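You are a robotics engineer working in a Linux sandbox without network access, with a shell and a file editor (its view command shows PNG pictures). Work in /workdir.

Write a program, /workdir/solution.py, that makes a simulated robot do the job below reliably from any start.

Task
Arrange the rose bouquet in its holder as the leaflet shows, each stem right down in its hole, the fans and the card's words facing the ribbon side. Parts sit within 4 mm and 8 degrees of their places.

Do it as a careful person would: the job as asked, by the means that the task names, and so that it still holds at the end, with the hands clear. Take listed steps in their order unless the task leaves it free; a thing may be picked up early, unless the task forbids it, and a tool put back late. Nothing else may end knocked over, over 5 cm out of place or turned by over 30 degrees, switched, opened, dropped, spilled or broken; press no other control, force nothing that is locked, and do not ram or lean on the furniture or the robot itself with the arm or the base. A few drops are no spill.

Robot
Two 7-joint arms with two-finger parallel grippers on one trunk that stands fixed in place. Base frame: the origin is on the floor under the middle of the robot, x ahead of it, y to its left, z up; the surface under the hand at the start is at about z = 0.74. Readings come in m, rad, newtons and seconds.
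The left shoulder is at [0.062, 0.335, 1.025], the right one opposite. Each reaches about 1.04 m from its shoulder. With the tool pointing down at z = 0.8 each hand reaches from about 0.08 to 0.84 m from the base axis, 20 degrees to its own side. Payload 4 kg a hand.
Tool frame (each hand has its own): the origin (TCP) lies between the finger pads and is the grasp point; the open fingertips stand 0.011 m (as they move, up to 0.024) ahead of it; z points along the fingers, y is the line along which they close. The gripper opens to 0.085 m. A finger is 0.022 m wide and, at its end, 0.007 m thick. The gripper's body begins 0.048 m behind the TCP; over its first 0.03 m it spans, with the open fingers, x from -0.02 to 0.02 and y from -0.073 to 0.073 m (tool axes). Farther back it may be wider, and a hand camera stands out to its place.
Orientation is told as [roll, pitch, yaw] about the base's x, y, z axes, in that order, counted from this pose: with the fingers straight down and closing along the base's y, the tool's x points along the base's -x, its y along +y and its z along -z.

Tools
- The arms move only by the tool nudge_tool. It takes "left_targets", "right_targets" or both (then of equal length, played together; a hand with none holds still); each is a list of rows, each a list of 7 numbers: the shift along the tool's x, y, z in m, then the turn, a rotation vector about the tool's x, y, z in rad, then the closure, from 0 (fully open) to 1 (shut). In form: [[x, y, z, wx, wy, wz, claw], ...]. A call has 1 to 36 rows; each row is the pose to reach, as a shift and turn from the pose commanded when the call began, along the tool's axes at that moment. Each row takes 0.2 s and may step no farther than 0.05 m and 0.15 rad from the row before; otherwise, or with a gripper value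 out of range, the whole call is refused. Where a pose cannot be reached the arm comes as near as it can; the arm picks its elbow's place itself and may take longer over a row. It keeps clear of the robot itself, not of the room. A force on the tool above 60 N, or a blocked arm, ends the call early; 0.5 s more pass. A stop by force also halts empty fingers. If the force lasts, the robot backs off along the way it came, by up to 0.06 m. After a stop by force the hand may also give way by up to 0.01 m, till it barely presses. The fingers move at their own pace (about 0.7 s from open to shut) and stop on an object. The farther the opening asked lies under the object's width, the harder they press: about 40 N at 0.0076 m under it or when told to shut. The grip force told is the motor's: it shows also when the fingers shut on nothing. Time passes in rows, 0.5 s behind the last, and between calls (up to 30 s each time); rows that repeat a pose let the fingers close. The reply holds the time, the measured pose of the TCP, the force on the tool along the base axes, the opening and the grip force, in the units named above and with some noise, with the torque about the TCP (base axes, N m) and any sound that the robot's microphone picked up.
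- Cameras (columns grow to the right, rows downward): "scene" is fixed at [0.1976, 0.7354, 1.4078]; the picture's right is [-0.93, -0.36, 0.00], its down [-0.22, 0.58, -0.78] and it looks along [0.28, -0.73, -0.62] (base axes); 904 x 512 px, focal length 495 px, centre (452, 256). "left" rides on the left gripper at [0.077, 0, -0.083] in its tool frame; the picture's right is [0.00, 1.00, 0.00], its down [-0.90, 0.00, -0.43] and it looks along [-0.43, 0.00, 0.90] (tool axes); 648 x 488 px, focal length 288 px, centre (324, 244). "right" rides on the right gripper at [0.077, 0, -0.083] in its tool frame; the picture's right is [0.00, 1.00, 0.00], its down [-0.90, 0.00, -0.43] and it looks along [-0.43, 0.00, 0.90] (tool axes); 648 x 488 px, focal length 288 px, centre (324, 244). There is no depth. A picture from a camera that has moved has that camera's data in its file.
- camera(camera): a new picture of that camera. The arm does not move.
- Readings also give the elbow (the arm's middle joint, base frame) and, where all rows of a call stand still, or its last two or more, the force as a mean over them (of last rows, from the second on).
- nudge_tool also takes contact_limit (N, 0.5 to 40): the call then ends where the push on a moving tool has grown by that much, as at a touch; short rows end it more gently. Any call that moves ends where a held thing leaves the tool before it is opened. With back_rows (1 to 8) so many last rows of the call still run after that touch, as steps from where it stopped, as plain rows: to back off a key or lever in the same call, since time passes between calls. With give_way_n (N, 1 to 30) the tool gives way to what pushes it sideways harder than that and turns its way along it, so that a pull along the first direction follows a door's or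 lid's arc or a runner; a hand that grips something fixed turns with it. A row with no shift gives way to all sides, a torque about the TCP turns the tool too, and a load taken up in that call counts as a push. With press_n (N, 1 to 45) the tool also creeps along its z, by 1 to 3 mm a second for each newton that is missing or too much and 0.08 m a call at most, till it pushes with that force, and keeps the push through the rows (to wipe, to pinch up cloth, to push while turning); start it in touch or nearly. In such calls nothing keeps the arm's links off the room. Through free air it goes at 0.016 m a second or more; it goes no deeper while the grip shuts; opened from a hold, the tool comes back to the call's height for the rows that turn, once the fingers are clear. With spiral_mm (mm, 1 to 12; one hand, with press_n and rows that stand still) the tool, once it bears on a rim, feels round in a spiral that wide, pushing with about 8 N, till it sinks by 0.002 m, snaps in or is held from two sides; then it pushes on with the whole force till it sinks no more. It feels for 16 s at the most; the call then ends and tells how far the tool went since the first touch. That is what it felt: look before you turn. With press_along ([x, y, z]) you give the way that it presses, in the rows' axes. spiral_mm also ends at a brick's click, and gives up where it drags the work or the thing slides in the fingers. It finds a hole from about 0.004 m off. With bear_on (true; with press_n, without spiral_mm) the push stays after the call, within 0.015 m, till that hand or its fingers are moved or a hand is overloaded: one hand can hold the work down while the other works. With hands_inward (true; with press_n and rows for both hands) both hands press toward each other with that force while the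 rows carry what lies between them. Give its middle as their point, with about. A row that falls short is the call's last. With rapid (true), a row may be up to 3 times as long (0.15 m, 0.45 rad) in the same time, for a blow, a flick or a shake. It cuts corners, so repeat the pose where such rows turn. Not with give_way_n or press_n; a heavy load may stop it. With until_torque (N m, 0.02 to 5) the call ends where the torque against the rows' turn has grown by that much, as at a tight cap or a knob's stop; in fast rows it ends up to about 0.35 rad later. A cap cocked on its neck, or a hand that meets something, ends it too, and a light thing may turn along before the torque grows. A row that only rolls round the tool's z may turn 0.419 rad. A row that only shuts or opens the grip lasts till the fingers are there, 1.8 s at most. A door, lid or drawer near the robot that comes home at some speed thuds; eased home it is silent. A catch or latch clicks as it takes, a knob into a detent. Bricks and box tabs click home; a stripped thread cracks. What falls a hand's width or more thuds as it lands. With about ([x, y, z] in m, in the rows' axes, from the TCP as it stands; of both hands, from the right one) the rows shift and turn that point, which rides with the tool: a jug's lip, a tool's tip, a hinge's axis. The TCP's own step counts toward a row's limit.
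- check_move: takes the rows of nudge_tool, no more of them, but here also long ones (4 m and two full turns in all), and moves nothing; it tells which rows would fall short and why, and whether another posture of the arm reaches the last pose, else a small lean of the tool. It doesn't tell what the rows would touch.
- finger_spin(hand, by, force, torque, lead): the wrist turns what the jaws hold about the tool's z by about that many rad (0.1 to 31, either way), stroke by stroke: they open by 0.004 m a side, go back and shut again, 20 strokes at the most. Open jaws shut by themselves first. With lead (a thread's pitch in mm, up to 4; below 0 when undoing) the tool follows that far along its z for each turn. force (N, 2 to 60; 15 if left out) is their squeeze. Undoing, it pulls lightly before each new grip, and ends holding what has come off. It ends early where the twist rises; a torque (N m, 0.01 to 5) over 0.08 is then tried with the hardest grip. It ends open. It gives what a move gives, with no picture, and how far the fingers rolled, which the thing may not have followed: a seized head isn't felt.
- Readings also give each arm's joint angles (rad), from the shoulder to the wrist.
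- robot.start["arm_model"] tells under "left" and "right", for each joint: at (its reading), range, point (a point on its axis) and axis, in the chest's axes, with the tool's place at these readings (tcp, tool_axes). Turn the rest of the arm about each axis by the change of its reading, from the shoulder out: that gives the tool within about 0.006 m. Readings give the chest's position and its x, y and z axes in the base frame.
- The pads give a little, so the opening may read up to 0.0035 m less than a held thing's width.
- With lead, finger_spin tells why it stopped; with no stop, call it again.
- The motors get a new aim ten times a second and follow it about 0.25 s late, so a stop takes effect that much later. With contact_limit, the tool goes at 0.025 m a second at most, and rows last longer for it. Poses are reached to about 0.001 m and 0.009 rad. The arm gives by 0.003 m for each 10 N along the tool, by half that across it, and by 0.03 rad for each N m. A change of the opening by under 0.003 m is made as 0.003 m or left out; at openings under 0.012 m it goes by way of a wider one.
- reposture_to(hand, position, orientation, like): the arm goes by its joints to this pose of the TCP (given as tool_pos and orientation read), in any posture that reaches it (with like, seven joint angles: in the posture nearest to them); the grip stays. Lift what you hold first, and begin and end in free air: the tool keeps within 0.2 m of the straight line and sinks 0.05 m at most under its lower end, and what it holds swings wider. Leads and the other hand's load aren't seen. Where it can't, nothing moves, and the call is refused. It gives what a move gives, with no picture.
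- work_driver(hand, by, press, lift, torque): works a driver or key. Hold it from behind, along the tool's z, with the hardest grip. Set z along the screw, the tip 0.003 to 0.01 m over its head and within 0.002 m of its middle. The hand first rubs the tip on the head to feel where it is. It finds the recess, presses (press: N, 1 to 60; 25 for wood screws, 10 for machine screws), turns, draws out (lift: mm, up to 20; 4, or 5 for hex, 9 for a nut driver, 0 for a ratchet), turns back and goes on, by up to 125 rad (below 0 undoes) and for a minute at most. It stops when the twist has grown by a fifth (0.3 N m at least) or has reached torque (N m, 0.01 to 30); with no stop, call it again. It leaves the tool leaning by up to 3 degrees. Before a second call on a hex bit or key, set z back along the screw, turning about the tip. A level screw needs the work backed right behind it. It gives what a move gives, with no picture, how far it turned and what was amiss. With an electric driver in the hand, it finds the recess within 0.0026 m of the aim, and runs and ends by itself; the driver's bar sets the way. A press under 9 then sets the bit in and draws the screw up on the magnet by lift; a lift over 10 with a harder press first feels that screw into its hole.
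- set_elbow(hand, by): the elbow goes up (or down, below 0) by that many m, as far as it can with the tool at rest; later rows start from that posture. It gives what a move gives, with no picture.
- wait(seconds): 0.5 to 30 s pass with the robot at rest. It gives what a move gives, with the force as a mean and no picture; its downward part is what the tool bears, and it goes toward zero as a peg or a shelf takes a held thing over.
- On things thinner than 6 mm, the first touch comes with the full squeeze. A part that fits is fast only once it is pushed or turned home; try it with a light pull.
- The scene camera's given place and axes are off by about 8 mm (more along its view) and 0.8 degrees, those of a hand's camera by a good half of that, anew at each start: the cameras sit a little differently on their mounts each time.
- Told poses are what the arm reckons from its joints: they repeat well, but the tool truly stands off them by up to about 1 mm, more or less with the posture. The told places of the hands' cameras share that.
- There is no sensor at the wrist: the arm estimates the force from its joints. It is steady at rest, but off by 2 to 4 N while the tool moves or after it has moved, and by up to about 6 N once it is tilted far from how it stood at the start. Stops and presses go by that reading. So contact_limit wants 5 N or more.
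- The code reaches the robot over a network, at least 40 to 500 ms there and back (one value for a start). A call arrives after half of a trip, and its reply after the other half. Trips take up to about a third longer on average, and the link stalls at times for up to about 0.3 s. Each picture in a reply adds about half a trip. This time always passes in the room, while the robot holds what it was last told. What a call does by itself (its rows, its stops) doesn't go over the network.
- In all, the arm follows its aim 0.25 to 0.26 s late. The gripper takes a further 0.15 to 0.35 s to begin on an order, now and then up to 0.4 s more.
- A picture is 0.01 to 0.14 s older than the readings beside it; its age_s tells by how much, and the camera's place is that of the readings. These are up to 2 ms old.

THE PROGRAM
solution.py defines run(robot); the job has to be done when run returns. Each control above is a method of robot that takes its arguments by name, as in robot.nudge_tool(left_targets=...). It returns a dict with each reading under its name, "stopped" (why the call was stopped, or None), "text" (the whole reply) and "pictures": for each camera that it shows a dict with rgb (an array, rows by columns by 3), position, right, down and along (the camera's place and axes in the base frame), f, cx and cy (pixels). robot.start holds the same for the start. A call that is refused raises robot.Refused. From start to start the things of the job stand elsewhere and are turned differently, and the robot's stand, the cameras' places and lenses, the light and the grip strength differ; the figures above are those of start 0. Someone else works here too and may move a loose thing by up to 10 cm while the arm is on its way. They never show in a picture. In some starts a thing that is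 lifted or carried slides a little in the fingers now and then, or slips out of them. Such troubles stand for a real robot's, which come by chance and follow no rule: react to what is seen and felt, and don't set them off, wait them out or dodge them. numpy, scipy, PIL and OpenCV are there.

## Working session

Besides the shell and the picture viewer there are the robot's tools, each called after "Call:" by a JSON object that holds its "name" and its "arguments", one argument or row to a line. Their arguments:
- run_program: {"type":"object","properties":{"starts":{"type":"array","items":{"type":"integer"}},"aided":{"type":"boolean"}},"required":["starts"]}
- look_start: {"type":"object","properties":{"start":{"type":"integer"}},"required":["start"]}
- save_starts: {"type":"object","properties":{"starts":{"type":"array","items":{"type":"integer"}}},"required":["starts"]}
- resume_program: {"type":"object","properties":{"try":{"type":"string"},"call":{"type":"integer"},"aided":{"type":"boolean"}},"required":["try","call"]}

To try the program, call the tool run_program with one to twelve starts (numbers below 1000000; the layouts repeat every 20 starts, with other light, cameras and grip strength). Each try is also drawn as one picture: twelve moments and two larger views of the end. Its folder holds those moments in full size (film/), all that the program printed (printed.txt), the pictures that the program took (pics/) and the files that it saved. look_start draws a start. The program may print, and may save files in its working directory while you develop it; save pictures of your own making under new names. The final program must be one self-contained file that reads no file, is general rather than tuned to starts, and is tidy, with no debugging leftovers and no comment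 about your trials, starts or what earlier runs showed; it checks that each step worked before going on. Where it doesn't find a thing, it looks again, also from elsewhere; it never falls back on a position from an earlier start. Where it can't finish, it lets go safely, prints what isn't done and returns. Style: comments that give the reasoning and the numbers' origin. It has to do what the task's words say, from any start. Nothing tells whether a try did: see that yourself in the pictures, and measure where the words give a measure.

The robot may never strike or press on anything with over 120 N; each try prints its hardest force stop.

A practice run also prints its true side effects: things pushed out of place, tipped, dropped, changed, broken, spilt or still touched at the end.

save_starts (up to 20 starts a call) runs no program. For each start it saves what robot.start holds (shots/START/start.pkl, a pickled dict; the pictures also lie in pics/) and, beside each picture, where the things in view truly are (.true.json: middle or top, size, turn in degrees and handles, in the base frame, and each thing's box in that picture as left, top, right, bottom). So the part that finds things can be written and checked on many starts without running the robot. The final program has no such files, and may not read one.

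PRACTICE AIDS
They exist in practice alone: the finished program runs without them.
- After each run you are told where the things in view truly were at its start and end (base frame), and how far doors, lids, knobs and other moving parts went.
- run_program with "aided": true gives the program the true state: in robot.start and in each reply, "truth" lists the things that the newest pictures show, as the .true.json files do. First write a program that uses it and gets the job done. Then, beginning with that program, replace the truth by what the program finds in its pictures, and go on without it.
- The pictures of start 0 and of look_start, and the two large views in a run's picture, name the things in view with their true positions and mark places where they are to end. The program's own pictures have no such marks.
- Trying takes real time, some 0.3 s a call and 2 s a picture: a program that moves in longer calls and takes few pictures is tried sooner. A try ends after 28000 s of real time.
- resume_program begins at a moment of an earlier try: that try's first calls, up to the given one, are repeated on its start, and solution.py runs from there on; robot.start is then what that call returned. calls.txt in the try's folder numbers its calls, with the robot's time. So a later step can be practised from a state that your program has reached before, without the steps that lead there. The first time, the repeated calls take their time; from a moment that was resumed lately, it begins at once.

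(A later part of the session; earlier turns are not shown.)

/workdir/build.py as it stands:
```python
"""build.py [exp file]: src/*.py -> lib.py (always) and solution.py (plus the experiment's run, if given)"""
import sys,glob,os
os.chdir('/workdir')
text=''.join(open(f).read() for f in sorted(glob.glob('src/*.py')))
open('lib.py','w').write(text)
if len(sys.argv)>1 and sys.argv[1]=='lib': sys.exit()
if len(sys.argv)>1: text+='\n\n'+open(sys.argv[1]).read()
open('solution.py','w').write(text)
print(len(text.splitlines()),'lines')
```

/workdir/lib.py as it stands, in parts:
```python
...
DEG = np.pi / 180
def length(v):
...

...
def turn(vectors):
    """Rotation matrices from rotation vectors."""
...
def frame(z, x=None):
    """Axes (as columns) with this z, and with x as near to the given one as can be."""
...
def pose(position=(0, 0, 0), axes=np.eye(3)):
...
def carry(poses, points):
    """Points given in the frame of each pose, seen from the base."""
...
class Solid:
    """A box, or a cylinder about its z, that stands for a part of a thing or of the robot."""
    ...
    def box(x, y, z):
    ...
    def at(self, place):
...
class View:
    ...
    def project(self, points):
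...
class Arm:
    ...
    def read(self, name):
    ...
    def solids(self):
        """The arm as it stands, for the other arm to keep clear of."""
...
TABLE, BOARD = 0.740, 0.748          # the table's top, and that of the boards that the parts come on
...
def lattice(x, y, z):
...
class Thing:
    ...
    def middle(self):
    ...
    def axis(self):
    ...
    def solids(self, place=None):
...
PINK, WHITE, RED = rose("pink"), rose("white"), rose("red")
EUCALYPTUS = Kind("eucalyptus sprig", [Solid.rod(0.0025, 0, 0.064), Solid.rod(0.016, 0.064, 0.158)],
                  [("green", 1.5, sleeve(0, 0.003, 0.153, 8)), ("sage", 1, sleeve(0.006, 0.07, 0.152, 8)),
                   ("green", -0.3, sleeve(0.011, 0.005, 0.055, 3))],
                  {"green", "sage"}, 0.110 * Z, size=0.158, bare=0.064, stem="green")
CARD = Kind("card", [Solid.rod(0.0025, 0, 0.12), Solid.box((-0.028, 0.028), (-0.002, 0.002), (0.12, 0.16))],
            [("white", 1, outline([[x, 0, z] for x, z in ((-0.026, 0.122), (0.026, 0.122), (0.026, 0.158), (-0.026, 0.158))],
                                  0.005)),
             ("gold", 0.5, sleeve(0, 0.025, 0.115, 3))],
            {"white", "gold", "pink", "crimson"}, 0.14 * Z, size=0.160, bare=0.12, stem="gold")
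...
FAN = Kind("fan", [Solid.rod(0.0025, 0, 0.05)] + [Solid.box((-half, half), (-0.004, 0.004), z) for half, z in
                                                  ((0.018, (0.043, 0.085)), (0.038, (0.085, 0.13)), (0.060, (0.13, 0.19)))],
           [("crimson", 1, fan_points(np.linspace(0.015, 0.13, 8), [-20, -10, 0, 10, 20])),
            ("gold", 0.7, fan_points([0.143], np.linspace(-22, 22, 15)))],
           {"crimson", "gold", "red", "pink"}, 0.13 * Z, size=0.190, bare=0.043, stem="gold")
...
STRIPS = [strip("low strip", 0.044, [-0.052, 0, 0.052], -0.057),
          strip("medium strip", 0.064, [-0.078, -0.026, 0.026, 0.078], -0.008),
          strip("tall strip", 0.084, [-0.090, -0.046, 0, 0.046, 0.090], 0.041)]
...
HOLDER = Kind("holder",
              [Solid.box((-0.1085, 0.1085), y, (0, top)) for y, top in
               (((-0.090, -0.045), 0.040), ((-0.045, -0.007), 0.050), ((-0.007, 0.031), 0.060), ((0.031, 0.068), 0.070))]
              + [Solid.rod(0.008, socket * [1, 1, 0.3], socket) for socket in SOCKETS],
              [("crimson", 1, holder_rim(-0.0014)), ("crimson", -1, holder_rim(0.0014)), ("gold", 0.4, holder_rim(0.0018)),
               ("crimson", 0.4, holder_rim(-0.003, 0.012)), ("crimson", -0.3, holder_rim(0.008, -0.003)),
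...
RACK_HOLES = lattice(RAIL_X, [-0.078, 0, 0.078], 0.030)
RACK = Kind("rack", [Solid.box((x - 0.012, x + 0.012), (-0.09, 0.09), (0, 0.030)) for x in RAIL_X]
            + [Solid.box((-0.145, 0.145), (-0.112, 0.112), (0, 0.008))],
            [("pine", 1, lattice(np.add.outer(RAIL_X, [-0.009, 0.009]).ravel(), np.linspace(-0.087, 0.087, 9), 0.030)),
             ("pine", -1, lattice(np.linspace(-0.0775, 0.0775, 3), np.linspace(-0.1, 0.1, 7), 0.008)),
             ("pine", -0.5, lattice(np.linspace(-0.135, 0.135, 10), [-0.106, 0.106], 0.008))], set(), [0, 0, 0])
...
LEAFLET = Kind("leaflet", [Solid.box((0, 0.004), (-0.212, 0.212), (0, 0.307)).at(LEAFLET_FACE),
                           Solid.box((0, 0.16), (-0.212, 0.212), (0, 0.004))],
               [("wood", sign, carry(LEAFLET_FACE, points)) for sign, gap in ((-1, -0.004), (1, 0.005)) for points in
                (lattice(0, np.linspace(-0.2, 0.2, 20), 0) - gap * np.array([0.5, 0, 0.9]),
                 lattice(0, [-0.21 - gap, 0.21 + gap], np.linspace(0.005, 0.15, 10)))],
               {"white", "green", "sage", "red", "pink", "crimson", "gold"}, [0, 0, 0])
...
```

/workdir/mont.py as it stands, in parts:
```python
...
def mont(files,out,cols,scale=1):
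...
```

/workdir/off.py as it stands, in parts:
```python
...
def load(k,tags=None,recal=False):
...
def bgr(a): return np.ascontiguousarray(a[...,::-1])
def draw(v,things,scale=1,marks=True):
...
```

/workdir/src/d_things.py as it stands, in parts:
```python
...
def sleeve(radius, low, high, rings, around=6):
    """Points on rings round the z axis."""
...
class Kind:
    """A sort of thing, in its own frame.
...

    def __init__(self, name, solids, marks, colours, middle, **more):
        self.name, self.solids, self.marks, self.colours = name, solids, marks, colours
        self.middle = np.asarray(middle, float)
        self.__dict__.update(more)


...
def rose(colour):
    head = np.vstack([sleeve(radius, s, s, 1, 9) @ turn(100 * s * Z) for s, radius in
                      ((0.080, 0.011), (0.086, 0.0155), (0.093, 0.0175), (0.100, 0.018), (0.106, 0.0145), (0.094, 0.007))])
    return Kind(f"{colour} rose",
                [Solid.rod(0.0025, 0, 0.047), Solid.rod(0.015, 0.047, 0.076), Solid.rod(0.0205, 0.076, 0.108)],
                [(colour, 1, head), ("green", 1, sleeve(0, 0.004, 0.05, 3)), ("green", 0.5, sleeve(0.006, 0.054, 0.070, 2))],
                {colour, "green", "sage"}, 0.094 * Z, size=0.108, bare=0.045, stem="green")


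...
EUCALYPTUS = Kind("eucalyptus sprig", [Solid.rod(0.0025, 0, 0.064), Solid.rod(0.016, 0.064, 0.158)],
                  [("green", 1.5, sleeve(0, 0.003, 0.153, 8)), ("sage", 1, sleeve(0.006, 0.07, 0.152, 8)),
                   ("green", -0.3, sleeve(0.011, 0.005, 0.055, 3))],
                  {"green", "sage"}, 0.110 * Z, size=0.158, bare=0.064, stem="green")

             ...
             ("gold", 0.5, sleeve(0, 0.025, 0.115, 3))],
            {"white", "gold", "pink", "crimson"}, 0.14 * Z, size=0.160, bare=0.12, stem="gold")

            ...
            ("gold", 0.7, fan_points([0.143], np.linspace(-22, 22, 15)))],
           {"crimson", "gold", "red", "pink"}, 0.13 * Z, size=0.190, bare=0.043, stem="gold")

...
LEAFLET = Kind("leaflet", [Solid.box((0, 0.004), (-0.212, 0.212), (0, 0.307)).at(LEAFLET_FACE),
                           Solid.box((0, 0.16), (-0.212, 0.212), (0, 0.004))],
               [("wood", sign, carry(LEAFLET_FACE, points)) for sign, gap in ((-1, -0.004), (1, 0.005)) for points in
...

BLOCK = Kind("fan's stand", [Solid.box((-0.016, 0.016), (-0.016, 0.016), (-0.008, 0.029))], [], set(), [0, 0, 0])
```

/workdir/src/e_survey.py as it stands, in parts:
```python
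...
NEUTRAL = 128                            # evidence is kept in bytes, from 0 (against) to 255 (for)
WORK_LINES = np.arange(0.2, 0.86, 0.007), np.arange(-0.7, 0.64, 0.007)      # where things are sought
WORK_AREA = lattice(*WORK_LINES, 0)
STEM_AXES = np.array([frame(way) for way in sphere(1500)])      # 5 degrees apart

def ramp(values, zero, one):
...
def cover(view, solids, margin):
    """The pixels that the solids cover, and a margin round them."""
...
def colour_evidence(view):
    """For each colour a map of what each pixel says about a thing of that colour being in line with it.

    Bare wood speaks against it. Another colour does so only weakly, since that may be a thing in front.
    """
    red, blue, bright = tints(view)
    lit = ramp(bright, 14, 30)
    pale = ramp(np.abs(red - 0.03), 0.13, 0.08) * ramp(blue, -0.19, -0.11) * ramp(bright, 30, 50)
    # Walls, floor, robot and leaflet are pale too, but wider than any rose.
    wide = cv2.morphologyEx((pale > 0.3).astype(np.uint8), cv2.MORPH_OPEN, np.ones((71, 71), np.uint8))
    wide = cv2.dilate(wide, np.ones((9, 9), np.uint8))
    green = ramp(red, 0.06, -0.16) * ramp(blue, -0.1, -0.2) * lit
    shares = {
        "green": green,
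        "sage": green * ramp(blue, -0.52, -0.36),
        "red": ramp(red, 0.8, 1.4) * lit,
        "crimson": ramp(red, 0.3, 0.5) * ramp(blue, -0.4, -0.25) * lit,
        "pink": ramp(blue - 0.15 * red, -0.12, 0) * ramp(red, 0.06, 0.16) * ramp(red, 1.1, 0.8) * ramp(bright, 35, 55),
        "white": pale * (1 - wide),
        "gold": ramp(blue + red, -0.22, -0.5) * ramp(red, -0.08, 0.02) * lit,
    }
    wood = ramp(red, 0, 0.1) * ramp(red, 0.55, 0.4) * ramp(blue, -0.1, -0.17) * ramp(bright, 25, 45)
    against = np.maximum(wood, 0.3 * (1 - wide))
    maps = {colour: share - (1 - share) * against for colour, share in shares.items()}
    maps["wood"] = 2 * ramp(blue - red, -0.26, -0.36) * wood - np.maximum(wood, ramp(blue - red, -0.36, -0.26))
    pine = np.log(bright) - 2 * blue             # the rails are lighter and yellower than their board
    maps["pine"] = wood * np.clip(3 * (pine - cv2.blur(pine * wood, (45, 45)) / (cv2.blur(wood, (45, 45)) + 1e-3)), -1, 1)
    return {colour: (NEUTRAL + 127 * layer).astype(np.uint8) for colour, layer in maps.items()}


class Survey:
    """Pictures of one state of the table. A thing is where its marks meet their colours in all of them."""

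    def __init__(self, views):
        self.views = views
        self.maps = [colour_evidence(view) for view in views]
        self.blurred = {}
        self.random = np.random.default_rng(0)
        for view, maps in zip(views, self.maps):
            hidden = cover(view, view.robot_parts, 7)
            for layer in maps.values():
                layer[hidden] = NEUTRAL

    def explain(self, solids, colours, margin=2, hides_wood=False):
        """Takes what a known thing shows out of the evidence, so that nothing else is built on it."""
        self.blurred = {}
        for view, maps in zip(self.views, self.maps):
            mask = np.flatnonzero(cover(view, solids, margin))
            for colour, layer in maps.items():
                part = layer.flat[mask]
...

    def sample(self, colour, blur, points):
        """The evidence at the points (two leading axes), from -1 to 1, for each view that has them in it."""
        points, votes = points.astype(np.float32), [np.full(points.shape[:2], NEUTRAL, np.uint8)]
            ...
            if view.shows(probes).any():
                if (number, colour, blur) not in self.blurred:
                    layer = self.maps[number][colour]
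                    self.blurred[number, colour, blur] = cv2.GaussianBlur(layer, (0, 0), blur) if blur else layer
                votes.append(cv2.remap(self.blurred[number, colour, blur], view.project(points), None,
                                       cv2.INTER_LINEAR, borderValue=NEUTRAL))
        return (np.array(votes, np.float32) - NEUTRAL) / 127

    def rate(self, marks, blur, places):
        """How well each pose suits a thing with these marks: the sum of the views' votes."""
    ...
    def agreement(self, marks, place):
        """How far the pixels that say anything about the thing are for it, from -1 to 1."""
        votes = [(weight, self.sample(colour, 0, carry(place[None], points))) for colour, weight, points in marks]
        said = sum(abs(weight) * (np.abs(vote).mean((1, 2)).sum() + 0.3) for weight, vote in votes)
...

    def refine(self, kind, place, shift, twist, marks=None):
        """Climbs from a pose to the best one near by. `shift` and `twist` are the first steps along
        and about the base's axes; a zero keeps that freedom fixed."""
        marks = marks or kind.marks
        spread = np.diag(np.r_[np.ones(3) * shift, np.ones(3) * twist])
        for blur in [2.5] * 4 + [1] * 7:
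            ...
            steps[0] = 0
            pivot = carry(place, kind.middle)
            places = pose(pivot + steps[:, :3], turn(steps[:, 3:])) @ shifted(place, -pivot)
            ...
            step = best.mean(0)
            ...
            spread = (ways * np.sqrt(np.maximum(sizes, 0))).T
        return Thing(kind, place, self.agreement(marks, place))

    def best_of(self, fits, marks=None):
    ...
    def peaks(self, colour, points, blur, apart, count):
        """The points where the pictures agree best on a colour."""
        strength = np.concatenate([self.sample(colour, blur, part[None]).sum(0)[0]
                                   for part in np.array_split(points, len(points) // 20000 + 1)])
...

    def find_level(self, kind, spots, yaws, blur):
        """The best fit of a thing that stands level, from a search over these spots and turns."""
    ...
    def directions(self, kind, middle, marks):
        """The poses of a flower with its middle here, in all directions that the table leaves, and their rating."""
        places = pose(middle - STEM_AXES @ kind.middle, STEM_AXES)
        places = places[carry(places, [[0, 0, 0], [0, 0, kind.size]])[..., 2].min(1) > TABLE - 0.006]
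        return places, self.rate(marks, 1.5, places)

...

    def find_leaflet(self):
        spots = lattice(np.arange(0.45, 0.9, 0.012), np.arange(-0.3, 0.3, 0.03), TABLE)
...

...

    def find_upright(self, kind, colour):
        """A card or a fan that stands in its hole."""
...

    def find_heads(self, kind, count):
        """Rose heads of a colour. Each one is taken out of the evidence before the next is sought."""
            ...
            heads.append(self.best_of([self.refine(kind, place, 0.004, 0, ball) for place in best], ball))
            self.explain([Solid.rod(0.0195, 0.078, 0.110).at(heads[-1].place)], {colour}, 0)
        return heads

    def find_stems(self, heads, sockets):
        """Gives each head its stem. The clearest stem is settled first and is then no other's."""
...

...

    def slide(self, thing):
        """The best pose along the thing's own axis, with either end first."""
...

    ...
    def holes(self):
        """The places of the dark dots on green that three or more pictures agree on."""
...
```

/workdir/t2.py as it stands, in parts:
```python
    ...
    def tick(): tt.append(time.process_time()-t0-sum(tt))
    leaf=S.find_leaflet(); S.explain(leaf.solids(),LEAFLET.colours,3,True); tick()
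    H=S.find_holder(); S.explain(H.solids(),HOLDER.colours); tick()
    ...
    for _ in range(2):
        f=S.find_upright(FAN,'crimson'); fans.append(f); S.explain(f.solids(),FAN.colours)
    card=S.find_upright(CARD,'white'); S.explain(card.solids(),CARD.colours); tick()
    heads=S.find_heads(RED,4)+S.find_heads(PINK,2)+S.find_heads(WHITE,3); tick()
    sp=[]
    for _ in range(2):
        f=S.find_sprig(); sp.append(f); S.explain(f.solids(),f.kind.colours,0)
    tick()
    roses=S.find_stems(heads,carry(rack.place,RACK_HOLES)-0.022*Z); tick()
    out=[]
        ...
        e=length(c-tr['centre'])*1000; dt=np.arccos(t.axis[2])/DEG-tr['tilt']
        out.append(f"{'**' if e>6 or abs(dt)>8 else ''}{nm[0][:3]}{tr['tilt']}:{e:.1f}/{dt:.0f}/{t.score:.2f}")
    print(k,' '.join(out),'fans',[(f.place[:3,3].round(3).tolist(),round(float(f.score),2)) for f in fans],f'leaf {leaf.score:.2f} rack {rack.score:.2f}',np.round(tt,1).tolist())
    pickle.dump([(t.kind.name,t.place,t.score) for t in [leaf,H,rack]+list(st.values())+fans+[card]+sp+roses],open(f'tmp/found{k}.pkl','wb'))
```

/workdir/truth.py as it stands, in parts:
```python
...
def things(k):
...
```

View /workdir/tmp/a.png

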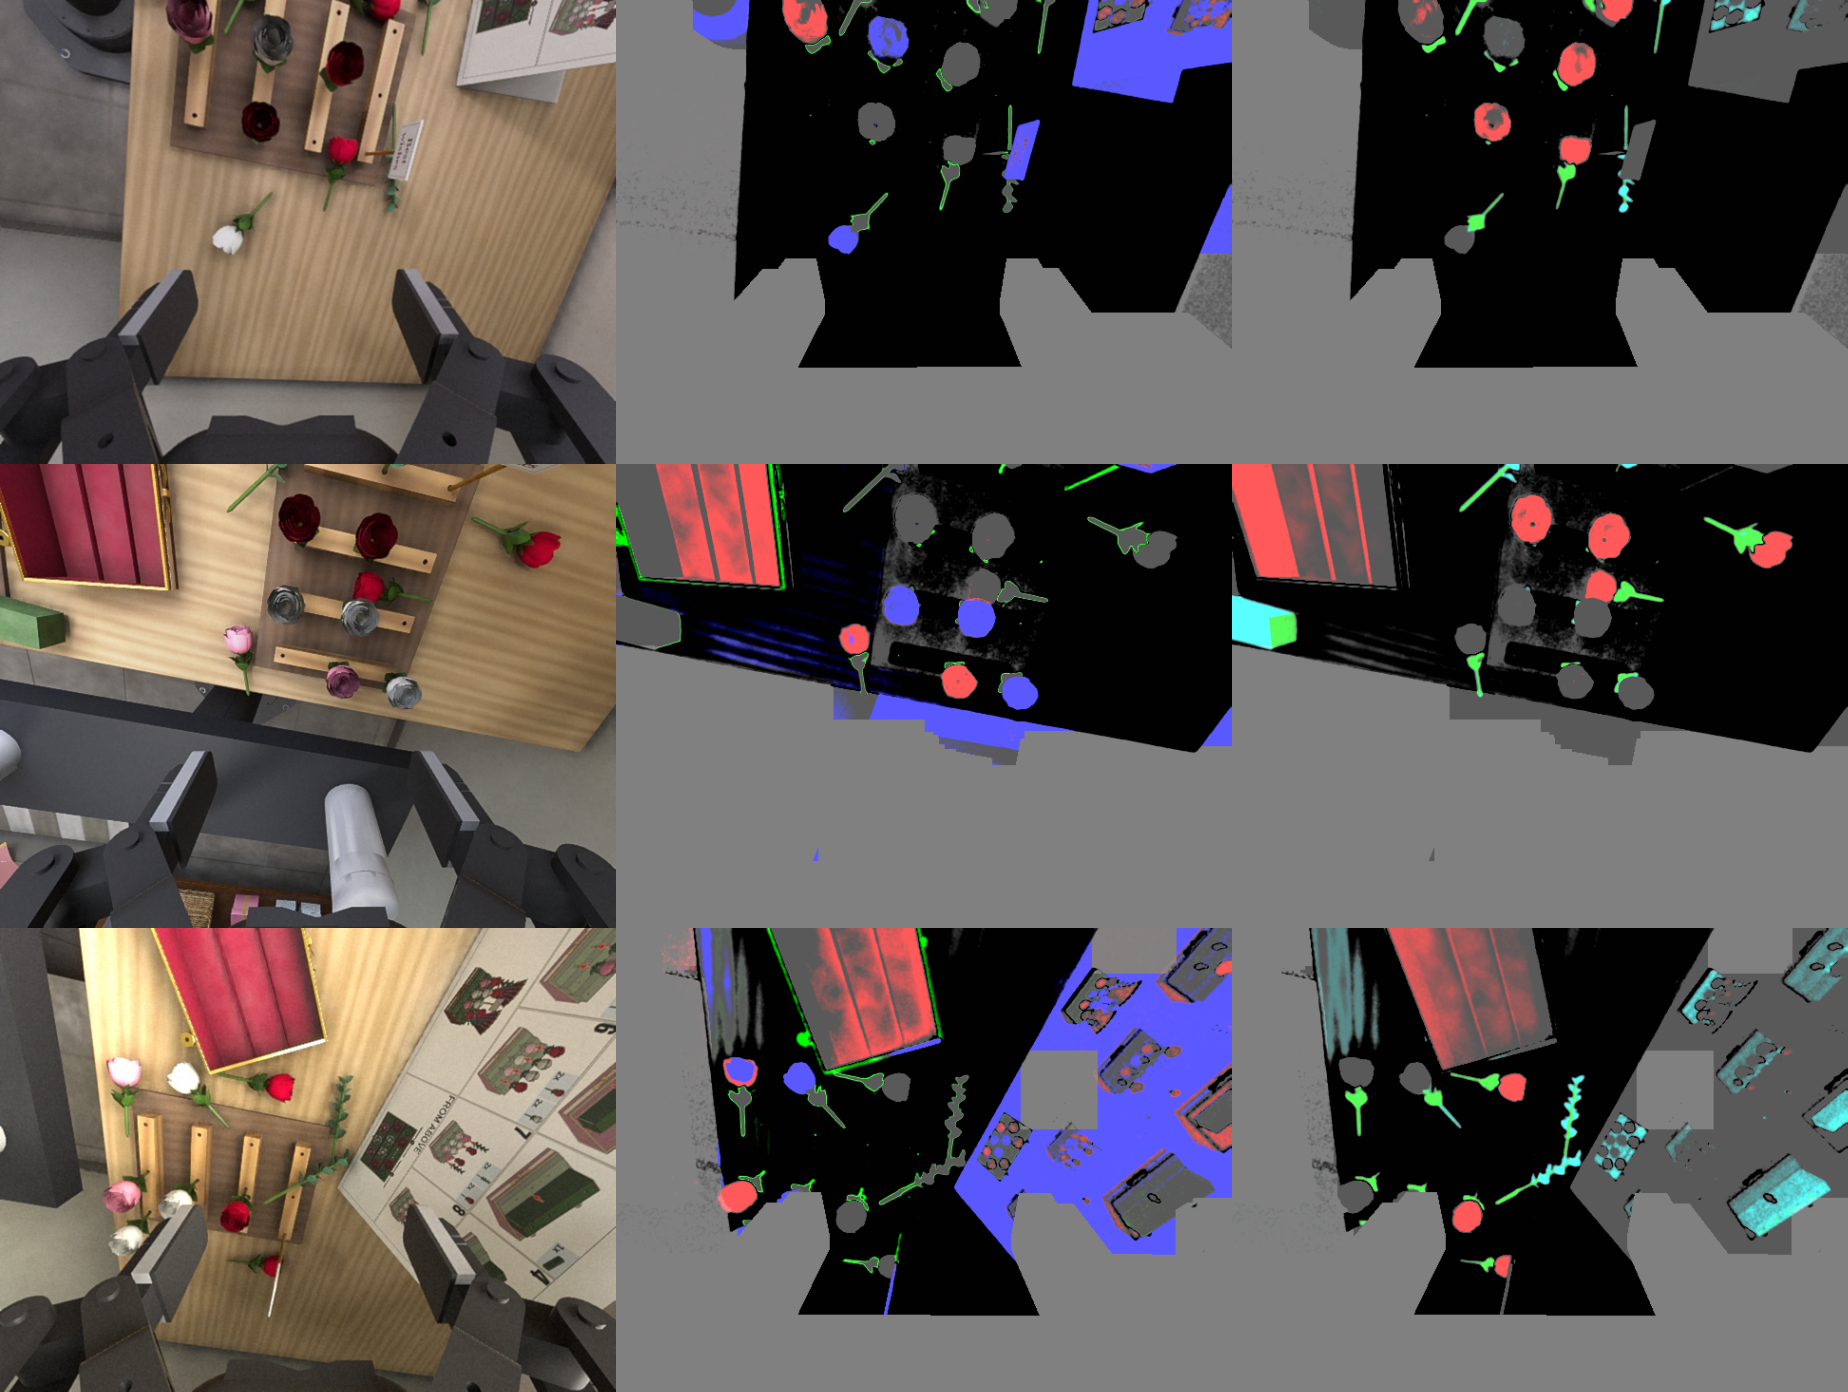

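```bash
cd /workdir && python3 - <<'E'
s=open('src/e_survey.py').read()
a=s.index("    # Walls, floor, robot and leaflet are pale too"); b=s.index("    green = ramp(red, 0.06")
s=s[:a]+s[b:]
s=s.replace('''        "white": pale * (1 - wide),''','''        "white": pale,''').replace("against = np.maximum(wood, 0.3 * (1 - wide))","against = np.maximum(wood, 0.3)")
s=s.replace('''    def __init__(self, views):
        self.views = views
''','''    def __init__(self, views, on_table=True):
        self.views = views
''').replace('''            hidden = cover(view, view.robot_parts, 7)
''','''            hidden = cover(view, view.robot_parts, 7)
            if on_table:         # walls and floor are as pale as a white rose
                hidden |= ~cover(view, [TABLE_TOP], 0)
''')
s=s.replace('''STEM_AXES =''','''TABLE_TOP = Solid.box((0.235, 0.95), (-0.68, 0.68), (TABLE - 0.001, TABLE))
STEM_AXES =''')
s=s.replace('''    def sample(self, colour, blur, points):
        """The evidence at the points (two leading axes), from -1 to 1, for each view that has them in it."""''','''    def sample(self, colour, blur, points, lowest=0):
        """The evidence at the points (two leading axes), from -1 to 1, for each view that has them in it."""''')
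s=s.replace('''                if (number, colour, blur) not in self.blurred:
                    layer = self.maps[number][colour]
                    self.blurred[number, colour, blur] = cv2.GaussianBlur(layer, (0, 0), blur) if blur else layer
                votes.append(cv2.remap(self.blurred[number, colour, blur], view.project(points), None,
                                       cv2.INTER_LINEAR, borderValue=NEUTRAL))''','''                key = number, colour, blur, lowest
                if key not in self.blurred:
                    self.blurred[key] = cv2.GaussianBlur(np.maximum(self.maps[number][colour], lowest), (0, 0), blur)
                votes.append(cv2.remap(self.blurred[key], view.project(points), None, cv2.INTER_LINEAR, borderValue=NEUTRAL))''')
s=s.replace("self.sample(colour, 0, carry(place[None], points))","self.sample(colour, 0.3, carry(place[None], points))")
s=s.replace('''        """The points where the pictures agree best on a colour."""
        strength = np.concatenate([self.sample(colour, blur, part[None]).sum(0)[0]''','''        """The points where most pictures agree on a colour. Votes against count little: they would drown thin things."""
        strength = np.concatenate([self.sample(colour, blur, part[None], 90).sum(0)[0]''')
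s=s.replace('''    def refine(self, kind, place, shift, twist, marks=None):''','''    def refine(self, kind, place, shift, twist, marks=None, pivot=None):''')
s=s.replace('''        marks = marks or kind.marks
        spread''','''        marks, about = marks or kind.marks, kind.middle if pivot is None else pivot
        spread''').replace("pivot = carry(place, kind.middle)","pivot = carry(place, about)")
a=s.index("    def find_upright"); b=s.index("    def find_heads")
s=s[:a]+'''    def stood(self, thing, holes):
        """The thing fitted anew with its tip in the hole under it, or None if it can't be standing in one."""
        gaps = length(holes + length(thing.kind.middle) * Z - thing.middle)
        if gaps.min() > 0.022:
            return None
        place = pose(holes[np.argmin(gaps)], frame(Z, thing.place[:3, 0]))
        return self.refine(thing.kind, place, 0, [0.03, 0.03, 0.05], pivot=0 * Z)

    def find_card(self, holes):
        places = pose(holes[:, None], turn(np.outer(np.arange(-180, 0, 8) * DEG, Z))).reshape(-1, 4, 4)
        best = places[np.argsort(self.rate(CARD.marks, 2.5, places))[-3:]]
        return self.best_of([self.stood(Thing(CARD, place), holes) for place in best])

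    def find_fan(self):
        spots = self.peaks("crimson", WORK_AREA + (BOARD + FAN.middle[2]) * Z, 3, 0.007, 100)
        found = self.find_level(FAN, spots - FAN.middle, np.arange(-180, 0, 10) * DEG, 2.5)
        return found and self.refine(FAN, found.place, [0.002, 0.002, 0], 0.03)

'''+s[b:]
a=s.index("    def find_stems"); b=s.index("    def slide")
s=s[:a]+'''    def find_stems(self, heads):
        """Gives each head its stem. The clearest stem is settled first and is then no other's."""
        roses = []
        while heads:
            guesses = [self.directions(head.kind, head.middle, head.kind.marks[1:]) for head in heads]
            best = int(np.argmax([ratings.max() for _, ratings in guesses]))
            head, (places, ratings) = heads[best], guesses[best]
            place = self.refine(head.kind, places[np.argmax(ratings)], 0, 0.03, head.kind.marks[1:]).place
            roses.append(Thing(head.kind, place, head.score))
            self.explain(roses[-1].solids()[:2], {"green", "sage"}, 0)
            heads = heads[:best] + heads[best + 1:]
        return roses

    def find_sprig(self, holes):
        fits = []
        for spot in self.peaks("sage", lattice(*WORK_LINES, np.arange(0.755, 0.95, 0.009)), 3, 0.025, 4):
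            places, ratings = self.directions(EUCALYPTUS, spot, EUCALYPTUS.marks)
            fit = self.refine(EUCALYPTUS, places[np.argmax(ratings)], 0.003, 0.05)
            fits.append(self.refine(EUCALYPTUS, self.slide(fit), 0.002, 0.02))
        found = self.best_of(fits)
        return found and (found.axis[2] > 0.95 and self.stood(found, holes) or found)

'''+s[b:]
s=s.replace('''        places = places[carry(places, [[0, 0, 0], [0, 0, kind.size]])[..., 2].min(1) > TABLE - 0.006]''','''        places = places[places[:, 2, 3] > min(TABLE - 0.006, middle[2])]''')
s=s.replace('''.at(heads[-1].place)], {colour}, 0)''','''.at(heads[-1].place)], {colour, "white"}, 0)''')
open('src/e_survey.py','w').write(s)
s=open('t2.py').read()
s=s.replace("f=S.find_upright(FAN,'crimson'); fans.append(f); S.explain(f.solids(),FAN.colours)","f=S.find_fan(); fans.append(f)\n        if f.score>0.3: S.explain(f.solids(),FAN.colours)")
s=s.replace("card=S.find_upright(CARD,'white');","holes=carry(rack.place,RACK_HOLES)-0.022*Z; card=S.find_card(holes);")
s=s.replace("heads=S.find_heads(RED,4)+S.find_heads(PINK,2)+S.find_heads(WHITE,3); tick()","""S0=Survey.__new__(Survey); S0.__dict__.update(S.__dict__); S0.maps=[{c:l.copy() for c,l in m.items()} for m in S.maps]; S0.blurred={}
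    heads=S.find_heads(RED,4)+S.find_heads(PINK,2)+S.find_heads(WHITE,3); up=[S0.stood(h,holes) for h in heads]; heads=[h for h,u in zip(heads,up) if not u]; up=[u for u in up if u]
    S.explain([x for u in up for x in u.solids()],{'green','sage'},0); tick()""")
s=s.replace("S.find_sprig()","S.find_sprig(holes)").replace("roses=S.find_stems(heads,carry(rack.place,RACK_HOLES)-0.022*Z)","roses=S.find_stems(heads)+up")
s=s.replace("out.append(f","if e>3.5 or abs(dt)>5 or t.score<0.5: out.append(f")
open('t2.py','w').write(s)
E
cat > p2.sh <<'E'
#!/bin/bash
# p2.sh script args... : run halves in parallel
s=$1; shift; n=$(( ($#+1)/2 )); a=("$@")
python3 $s ${a[@]:0:$n} > tmp/o1.txt 2>&1 & sleep 1; python3 $s ${a[@]:$n} > tmp/o2.txt 2>&1; wait; cat tmp/o1.txt tmp/o2.txt
E
chmod +x p2.sh; ./p2.sh t2.py 20 21 22 23 24 25 26 27 28 29
```

```text
/workdir/t2.py:32: RuntimeWarning: invalid value encountered in arccos
  e=length(c-tr['centre'])*1000; dt=np.arccos(t.axis[2])/DEG-tr['tilt']
20 **car3:223.0/2/-0.09 **whi2:230.5/89/0.85 **whi180:370.2/-88/0.84 red2:1.6/-1/0.19 pin2:1.9/-1/0.07 pin2:1.0/0/0.13 whi2:2.0/1/0.04 fans [([0.576, 0.323, 0.748], 0.67), ([0.611, 0.216, 0.748], 0.66)] leaf 0.70 rack 0.79 [0.5, 0.8, 1.8, 0.6, 0.4, 0.8, 1.8, 1.9, 0.5]
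21 car2:1.1/1/0.45 euc92:1.8/3/0.42 **whi86:119.7/22/0.96 **whi86:74.0/21/0.97 **whi86:298.1/25/0.96 red5:1.2/-1/0.21 red3:1.8/-1/0.31 pin2:1.3/-0/0.01 fans [([0.607, 0.252, 0.748], 0.79), ([0.619, 0.14, 0.748], 0.52)] leaf 0.84 rack 0.85 [0.5, 0.7, 1.6, 0.5, 0.4, 0.7, 1.6, 2.0, 0.7]
22 **car2:225.9/-1/-0.19 euc113:4.2/1/0.81 euc88:4.0/1/0.63 pin98:3.5/-1/0.48 **whi98:119.8/-4/0.82 red2:1.7/1/0.16 red2:1.6/0/0.14 pin2:1.3/1/0.03 whi2:2.1/1/0.03 fans [([0.609, 0.21, 0.748], 0.46), ([0.342, -0.336, 0.749], 0.12)] leaf 0.75 rack 0.78 [0.5, 0.8, 1.9, 0.7, 0.4, 0.8, 1.9, 2.0, 0.6]
23 hol0:0.4/0/0.43 car2:2.4/1/0.40 **euc92:6.8/3/0.57 euc92:2.0/0/0.40 **whi2:252.9/127/0.97 **whi2:184.2/73/0.85 red2:1.3/0/0.13 red2:1.3/-1/0.21 pin2:0.9/-0/0.09 fans [([0.657, 0.316, 0.748], 0.87), ([0.7, 0.214, 0.748], 0.8)] leaf 0.81 rack 0.77 [0.5, 0.8, 1.9, 0.7, 0.4, 0.8, 1.9, 1.9, 0.7]
24 **car3:240.3/-0/-0.49 **euc3:47.3/173/0.63 whi98:3.7/-4/0.95 **pin83:73.4/-20/0.00 whi83:3.6/-3/0.91 red2:1.1/-1/0.18 red2:1.0/0/0.10 whi2:1.0/0/0.10 fans [([0.553, 0.157, 0.748], 0.61), ([0.299, -0.399, 0.751], 0.31)] leaf 0.76 rack 0.83 [0.5, 0.9, 1.9, 0.7, 0.4, 0.8, 1.7, 1.9, 0.7]
25 **car3:232.5/-2/-0.30 euc3:2.7/1/0.42 **whi85:264.5/24/0.75 red2:4.1/4/0.04 red4:4.0/1/0.05 pin2:4.8/8/-0.08 whi2:5.2/4/0.07 whi2:5.0/7/-0.04 fans [([0.598, 0.285, 0.748], 0.67), ([0.572, 0.387, 0.748], 0.65)] leaf 0.79 rack 0.78 [0.6, 0.8, 1.7, 0.6, 0.4, 0.7, 2.0, 2.1, 0.4]
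26 euc92:4.7/2/0.76 euc92:3.5/2/0.78 **whi89:307.2/39/0.98 **whi89:149.8/21/0.97 **whi89:461.6/35/0.98 red2:0.5/-0/0.23 red2:1.3/0/0.26 pin2:0.8/-1/0.17 fans [([0.623, 0.242, 0.748], 0.76), ([0.647, 0.136, 0.748], 0.73)] leaf 0.62 rack 0.85 [0.5, 0.7, 1.6, 0.5, 0.3, 0.7, 1.8, 1.9, 0.7]
27 hol0:1.2/0/0.47 **euc101:6.6/3/0.70 euc85:1.3/-2/0.49 **red170:7.9/-1/0.47 red105:4.3/-1/0.75 **whi2:171.8/90/0.89 **whi2:188.2/86/0.90 **whi96:337.0/-3/0.83 red5:1.3/-2/0.05 red2:0.6/0/0.04 fans [([0.553, 0.243, 0.748], 0.69), ([0.586, 0.141, 0.748], 0.64)] leaf 0.77 rack 0.76 [0.5, 0.9, 1.8, 0.6, 0.4, 0.8, 1.7, 2.0, 0.8]
28 **car2:228.7/4/-0.05 **euc2:50.5/174/0.69 pin83:3.8/-2/0.91 **red148:9.3/-0/0.55 **whi2:181.3/85/0.88 red4:1.3/-1/0.19 red2:0.2/1/0.16 red2:0.5/-0/0.25 pin2:0.3/-0/0.15 whi2:0.2/-0/0.08 fans [([0.593, 0.293, 0.748], 0.71), ([0.555, 0.396, 0.748], 0.61)] leaf 0.74 rack 0.82 [0.6, 0.8, 1.9, 0.7, 0.4, 0.8, 2.0, 2.2, 0.4]
29 **low10:3.3/-8/1.17 euc92:5.8/2/0.72 euc2:0.3/-1/0.46 **whi87:234.6/3/0.88 **whi85:256.5/9/0.91 red2:0.6/-1/0.07 fans [([0.607, 0.349, 0.748], 0.66), ([0.567, 0.454, 0.748], 0.59)] leaf 0.83 rack 0.85 [0.5, 0.8, 1.7, 0.7, 0.4, 0.8, 1.7, 2.3, 1.2]
```

```bash
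cd /workdir && cat > t1.py <<'E'
from off import *
k=26
F=pickle.load(open(f'tmp/found{k}.pkl','rb'))
for kk in(20,21,23,26,27): print(kk,[carry(p,WHITE.middle).round(3).tolist() for n,p,s in pickle.load(open(f'tmp/found{kk}.pkl','rb')) if n=='white rose'])
cell,V,T=load(k); S=Survey(V['R']+V['L'])
leaf=Thing(LEAFLET,F[0][1]); S.explain(leaf.solids(),LEAFLET.colours,3,True)
ims=[]
for i in (1,4,7,12):
    ims+=[bgr(S.views[i].rgb),np.dstack([S.maps[i]['white']]*3)]
mont(ims,'tmp/a.png',4,0.7)
E
python3 t1.py
```

```text
20 [[0.241, -0.034, 0.741], [0.242, 0.128, 0.74], [0.429, -0.283, 0.842]]
21 [[0.289, -0.332, 0.767], [0.288, -0.272, 0.75], [0.285, -0.022, 0.741]]
23 [[0.504, -0.17, 0.773], [0.254, -0.375, 0.726], [0.332, -0.36, 0.765]]
26 [[0.241, -0.036, 0.699], [0.279, -0.392, 0.757], [0.26, 0.138, 0.716]]
27 [[0.242, -0.369, 0.741], [0.242, -0.48, 0.74], [0.24, -0.017, 0.738]]
```

View /workdir/tmp/a.png

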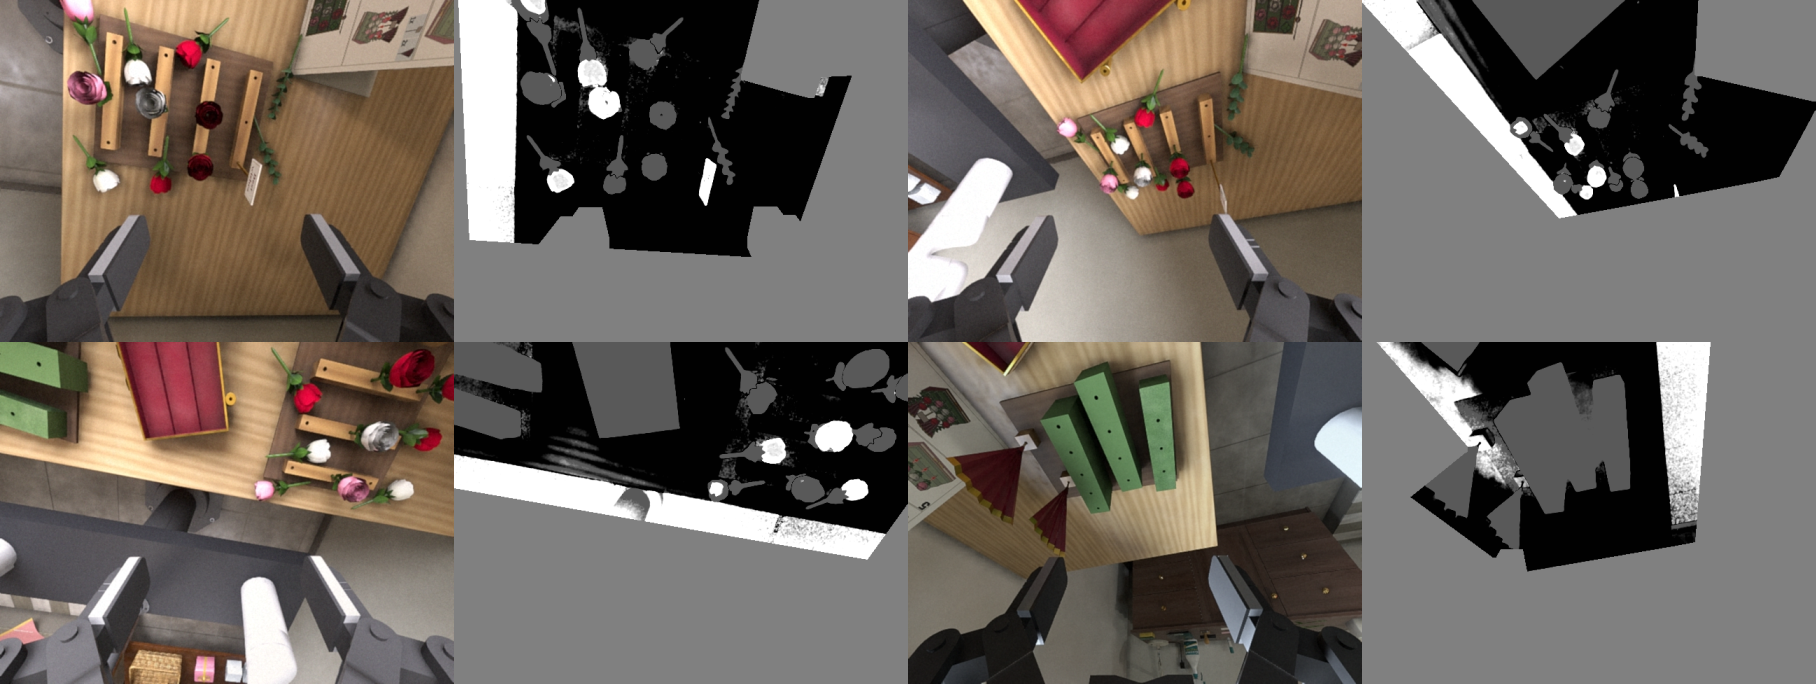

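```bash
cd /workdir && cat > t1.py <<'E'
from off import *
ims=[]
xs=np.arange(0,1.3,0.005); ys=np.arange(-1.1,1.1,0.005)
G=lattice(xs,ys,TABLE).reshape(len(xs),len(ys),3)
for k in (20,24,26,27,29,21):
    cell,V,T=load(k); S=Survey(V['R']+V['L'],False)
    v=S.sample('wood',1,G); m=v.sum(0)/(np.abs(v).sum(0)+0.5)
    im=cv2.cvtColor(((m+1)*127).astype(np.uint8),cv2.COLOR_GRAY2BGR)
    for x in np.arange(0,1.3,0.2): cv2.line(im,(0,int(x/0.005)),(440,int(x/0.005)),(0,0,255))
    for y in np.arange(-1,1.1,0.2): cv2.line(im,(int((y+1.1)/0.005+.5),0),(int((y+1.1)/0.005+.5),260),(0,0,255))
    ims.append(im)
mont(ims,'tmp/a.png',3,1.2)
E
python3 t1.py
```

```text
(no output)
```

View /workdir/tmp/a.png

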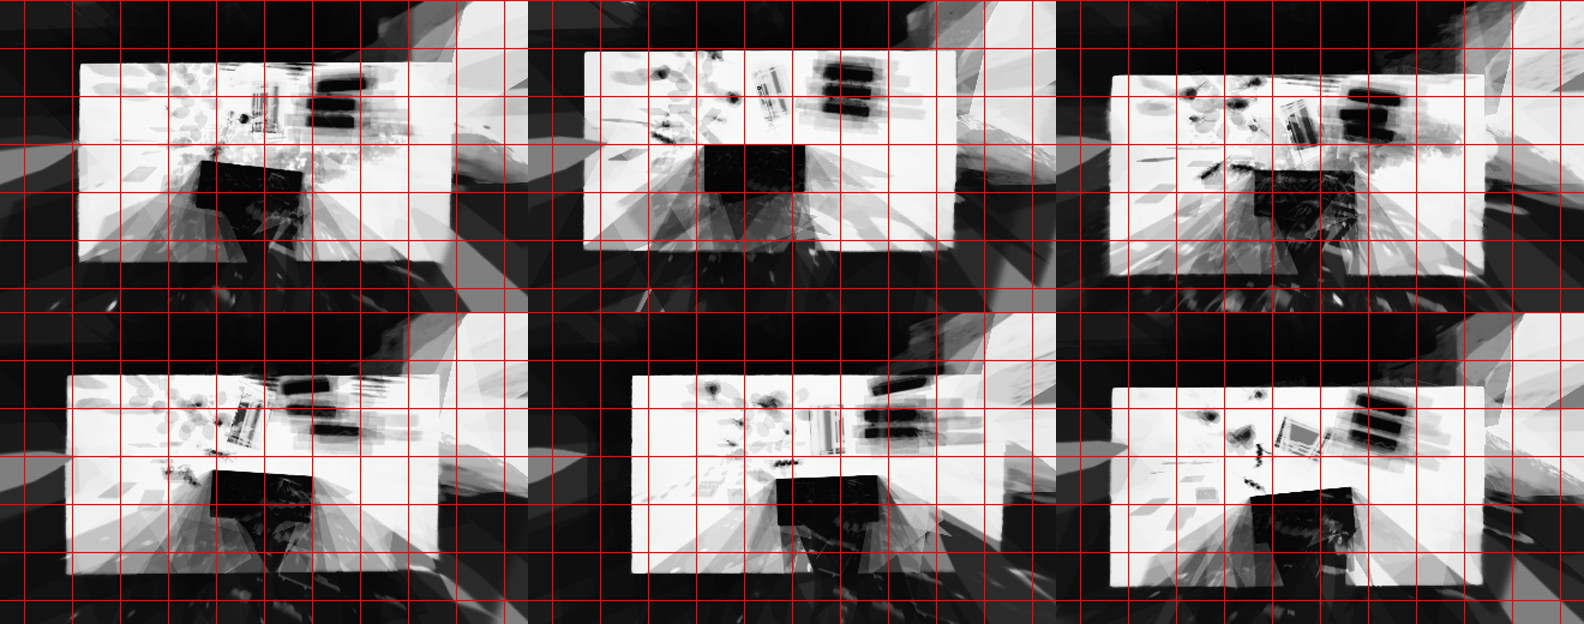

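```bash
cd /workdir && python3 - <<'E'
s=open('src/d_things.py').read()
s=s.replace("Solid.box((0, 0.16), (-0.212, 0.212), (0, 0.004))]","Solid.box((0, 0.197), (-0.212, 0.212), (0, 0.004))]")
s=s.replace('''BLOCK = Kind(''','''# The table's origin is its near right corner. Walls stand behind it and on its right.
TABLE_SIZE = np.array([0.825, 1.55])
TABLE_TOP = Kind("table", [Solid.box((0, TABLE_SIZE[0]), (0, TABLE_SIZE[1]), (-0.2, 0)),
                           Solid.box((TABLE_SIZE[0], 1.5), (-1, 2), (-0.2, 2)), Solid.box((-1, 1.5), (-1, -0.03), (-0.2, 2))],
                 [("wood", np.sign(inside), points) for inside in (0.008, -0.008) for points in
                  (lattice(inside, np.linspace(0.05, 1.2, 20), 0), lattice(np.linspace(0.05, 0.6, 20), inside, 0))],
                 set(), [0, 0.6, 0])

BLOCK = Kind(''')
open('src/d_things.py','w').write(s)
s=open('src/e_survey.py').read()
s=s.replace('''TABLE_TOP = Solid.box((0.235, 0.95), (-0.68, 0.68), (TABLE - 0.001, TABLE))
''','')
s=s.replace("def __init__(self, views, on_table=True):","def __init__(self, views):").replace('''            if on_table:         # walls and floor are as pale as a white rose
                hidden |= ~cover(view, [TABLE_TOP], 0)
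''','')
s=s.replace('''    def explain(self''','''    def confine(self, table):
        """Leaves only what is seen against the table: walls and floor are as pale as a white rose."""
        self.blurred = {}
        top = Solid.box((0.004, TABLE_SIZE[0] - 0.01), (0.01, TABLE_SIZE[1] - 0.01), (0, 0.001)).at(table.place)
        for view, maps in zip(self.views, self.maps):
            beyond = ~cover(view, [top], 0)
            for layer in maps.values():
                layer[beyond] = NEUTRAL

    def explain(self''')
s=s.replace('''    def find_leaflet(self):''','''    def find_table(self):
        spots = lattice(np.arange(0.1, 0.42, 0.01), np.arange(-1, -0.55, 0.01), TABLE)
        return self.find_level(TABLE_TOP, spots, np.arange(-6, 7, 2) * DEG, 4)

    def find_leaflet(self):''')
s=s.replace("return Thing(kind, place, self.agreement(marks, place))","return Thing(kind, place, self.agreement(marks[:kind.telling], place))")
a=s.index("    def find_card"); b=s.index("    def find_fan")
s=s[:a]+'''    def find_card(self, holes):
        places = pose(holes[:, None], turn(np.outer(np.arange(-180, 0, 8) * DEG, Z)))
        ratings = np.array([self.rate(CARD.marks, 3, row) for row in places])
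        return self.best_of([self.stood(Thing(CARD, places[n, np.argmax(ratings[n])]), holes)
                             for n in np.argsort(ratings.max(1))[-5:]])

'''+s[b:]
s=s.replace('''        return found and (found.axis[2] > 0.95 and self.stood(found, holes) or found)''','''        if found and abs(found.axis[2]) > 0.95:       # it can be upright only in a hole
            return self.stood(Thing(EUCALYPTUS, pose(carry(found.place, 0.079 * Z) - 0.079 * Z)), holes) or found
        return found''')
open('src/e_survey.py','w').write(s)
s=open('src/d_things.py').read()
s=s.replace('''    def __init__(self, name, solids, marks, colours, middle, **more):
''','''    def __init__(self, name, solids, marks, colours, middle, telling=None, **more):
        self.telling = telling
''')
s=s.replace("0.094 * Z, size=0.108","0.094 * Z, telling=1, size=0.108").replace("0.110 * Z, size","0.110 * Z, telling=1, size").replace("0.14 * Z, size","0.14 * Z, telling=1, size").replace("0.13 * Z, size","0.13 * Z, telling=1, size")
s=s.replace('''[("green", 1.5, sleeve(0, 0.003, 0.153, 8)), ("sage", 1, sleeve(0.006, 0.07, 0.152, 8)),''','''[("sage", 1, sleeve(0.005, 0.066, 0.154, 8)), ("green", 1.5, sleeve(0, 0.003, 0.153, 8)),''')
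open('src/d_things.py','w').write(s)
s=open('t2.py').read()
s=s.replace("    leaf=S.find_leaflet();","    tab=S.find_table(); S.confine(tab); leaf=S.find_leaflet();").replace("f'leaf {leaf","f'table {tab.place[:2,3].round(2)} {tab.score:.2f} leaf {leaf").replace(",np.round(tt,1).tolist())",",round(sum(tt)))").replace("np.arccos(t.axis[2])","np.arccos(min(1,t.axis[2]))")
open('t2.py','w').write(s)
E
./p2.sh t2.py 20 21 22 23 24 25 26 27 28 29
```

```text
20  fans [([0.576, 0.323, 0.748], 0.74), ([0.611, 0.216, 0.748], 0.76)] table [ 0.26 -0.77] 0.80 leaf 0.71 rack 0.79 9
21 euc92:1.5/3/0.16 euc92:2.1/1/0.37 **whi87:40.9/-20/0.95 whi87:5.2/-4/0.97 fans [([0.607, 0.252, 0.748], 0.79), ([0.619, 0.141, 0.748], 0.56)] table [ 0.31 -0.66] 0.61 leaf 0.84 rack 0.85 9
22 euc113:4.2/1/0.72 euc88:4.0/1/0.27 pin98:4.1/1/0.50 fans [([0.608, 0.21, 0.748], 0.34), ([0.342, -0.337, 0.749], 0.39)] table [ 0.26 -0.82] 0.76 leaf 0.76 rack 0.78 8
23 hol0:0.4/0/0.42 euc92:2.3/1/0.05 fans [([0.657, 0.316, 0.748], 0.86), ([0.699, 0.213, 0.748], 0.82)] table [ 0.36 -0.77] 0.87 leaf 0.80 rack 0.77 10
24 **euc3:51.1/173/0.73 whi98:3.7/-4/0.94 **pin83:93.9/-17/0.18 fans [([0.554, 0.159, 0.748], 0.76), ([0.301, -0.396, 0.75], 0.39)] table [ 0.21 -0.69] 0.62 leaf 0.76 rack 0.83 10
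25  fans [([0.598, 0.285, 0.748], 0.81), ([0.572, 0.387, 0.748], 0.72)] table [ 0.26 -0.73] 0.76 leaf 0.79 rack 0.82 9
26 **euc92:7.4/3/0.84 euc92:3.8/1/0.69 whi89:4.7/-7/0.95 whi88:4.6/-5/0.94 fans [([0.623, 0.243, 0.748], 0.79), ([0.647, 0.136, 0.748], 0.77)] table [ 0.31 -0.87] 0.75 leaf 0.63 rack 0.85 9
27 hol0:1.2/0/0.47 euc85:1.4/-2/0.16 **red170:7.9/-1/0.47 red105:4.3/-1/0.73 fans [([0.553, 0.243, 0.748], 0.78), ([0.586, 0.141, 0.748], 0.89)] table [ 0.26 -0.83] 0.78 leaf 0.77 rack 0.76 8
28 **red148:9.4/-0/0.61 fans [([0.593, 0.293, 0.748], 0.79), ([0.554, 0.396, 0.748], 0.74)] table [ 0.26 -0.72] 0.92 leaf 0.75 rack 0.82 10
29 **low10:3.3/-8/1.16 euc92:5.7/2/0.49 fans [([0.607, 0.349, 0.748], 0.75), ([0.567, 0.454, 0.748], 0.67)] table [ 0.26 -0.67] 0.91 leaf 0.82 rack 0.85 11
```

```bash
cd /workdir && cat > t1.py <<'E'
from off import *
K={k.name:k for k in [PINK,WHITE,RED,EUCALYPTUS,CARD,FAN,HOLDER,RACK,LEAFLET]+STRIPS}
ims=[]
for k,tag,ii,names in ((22,'L',(1,6),['fan']),(24,'L',(2,),['fan']),(21,'R',(1,4,7),['white rose'])):
    F=[Thing(K[n],p) for n,p,s in pickle.load(open(f'tmp/found{k}.pkl','rb')) if n in names]
    cell,V,T=load(k)
    for i in ii: ims.append(draw(V[tag][i],F))
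mont(ims,'tmp/a.png',3,0.95)
E
python3 t1.py
```

```text
(no output)
```

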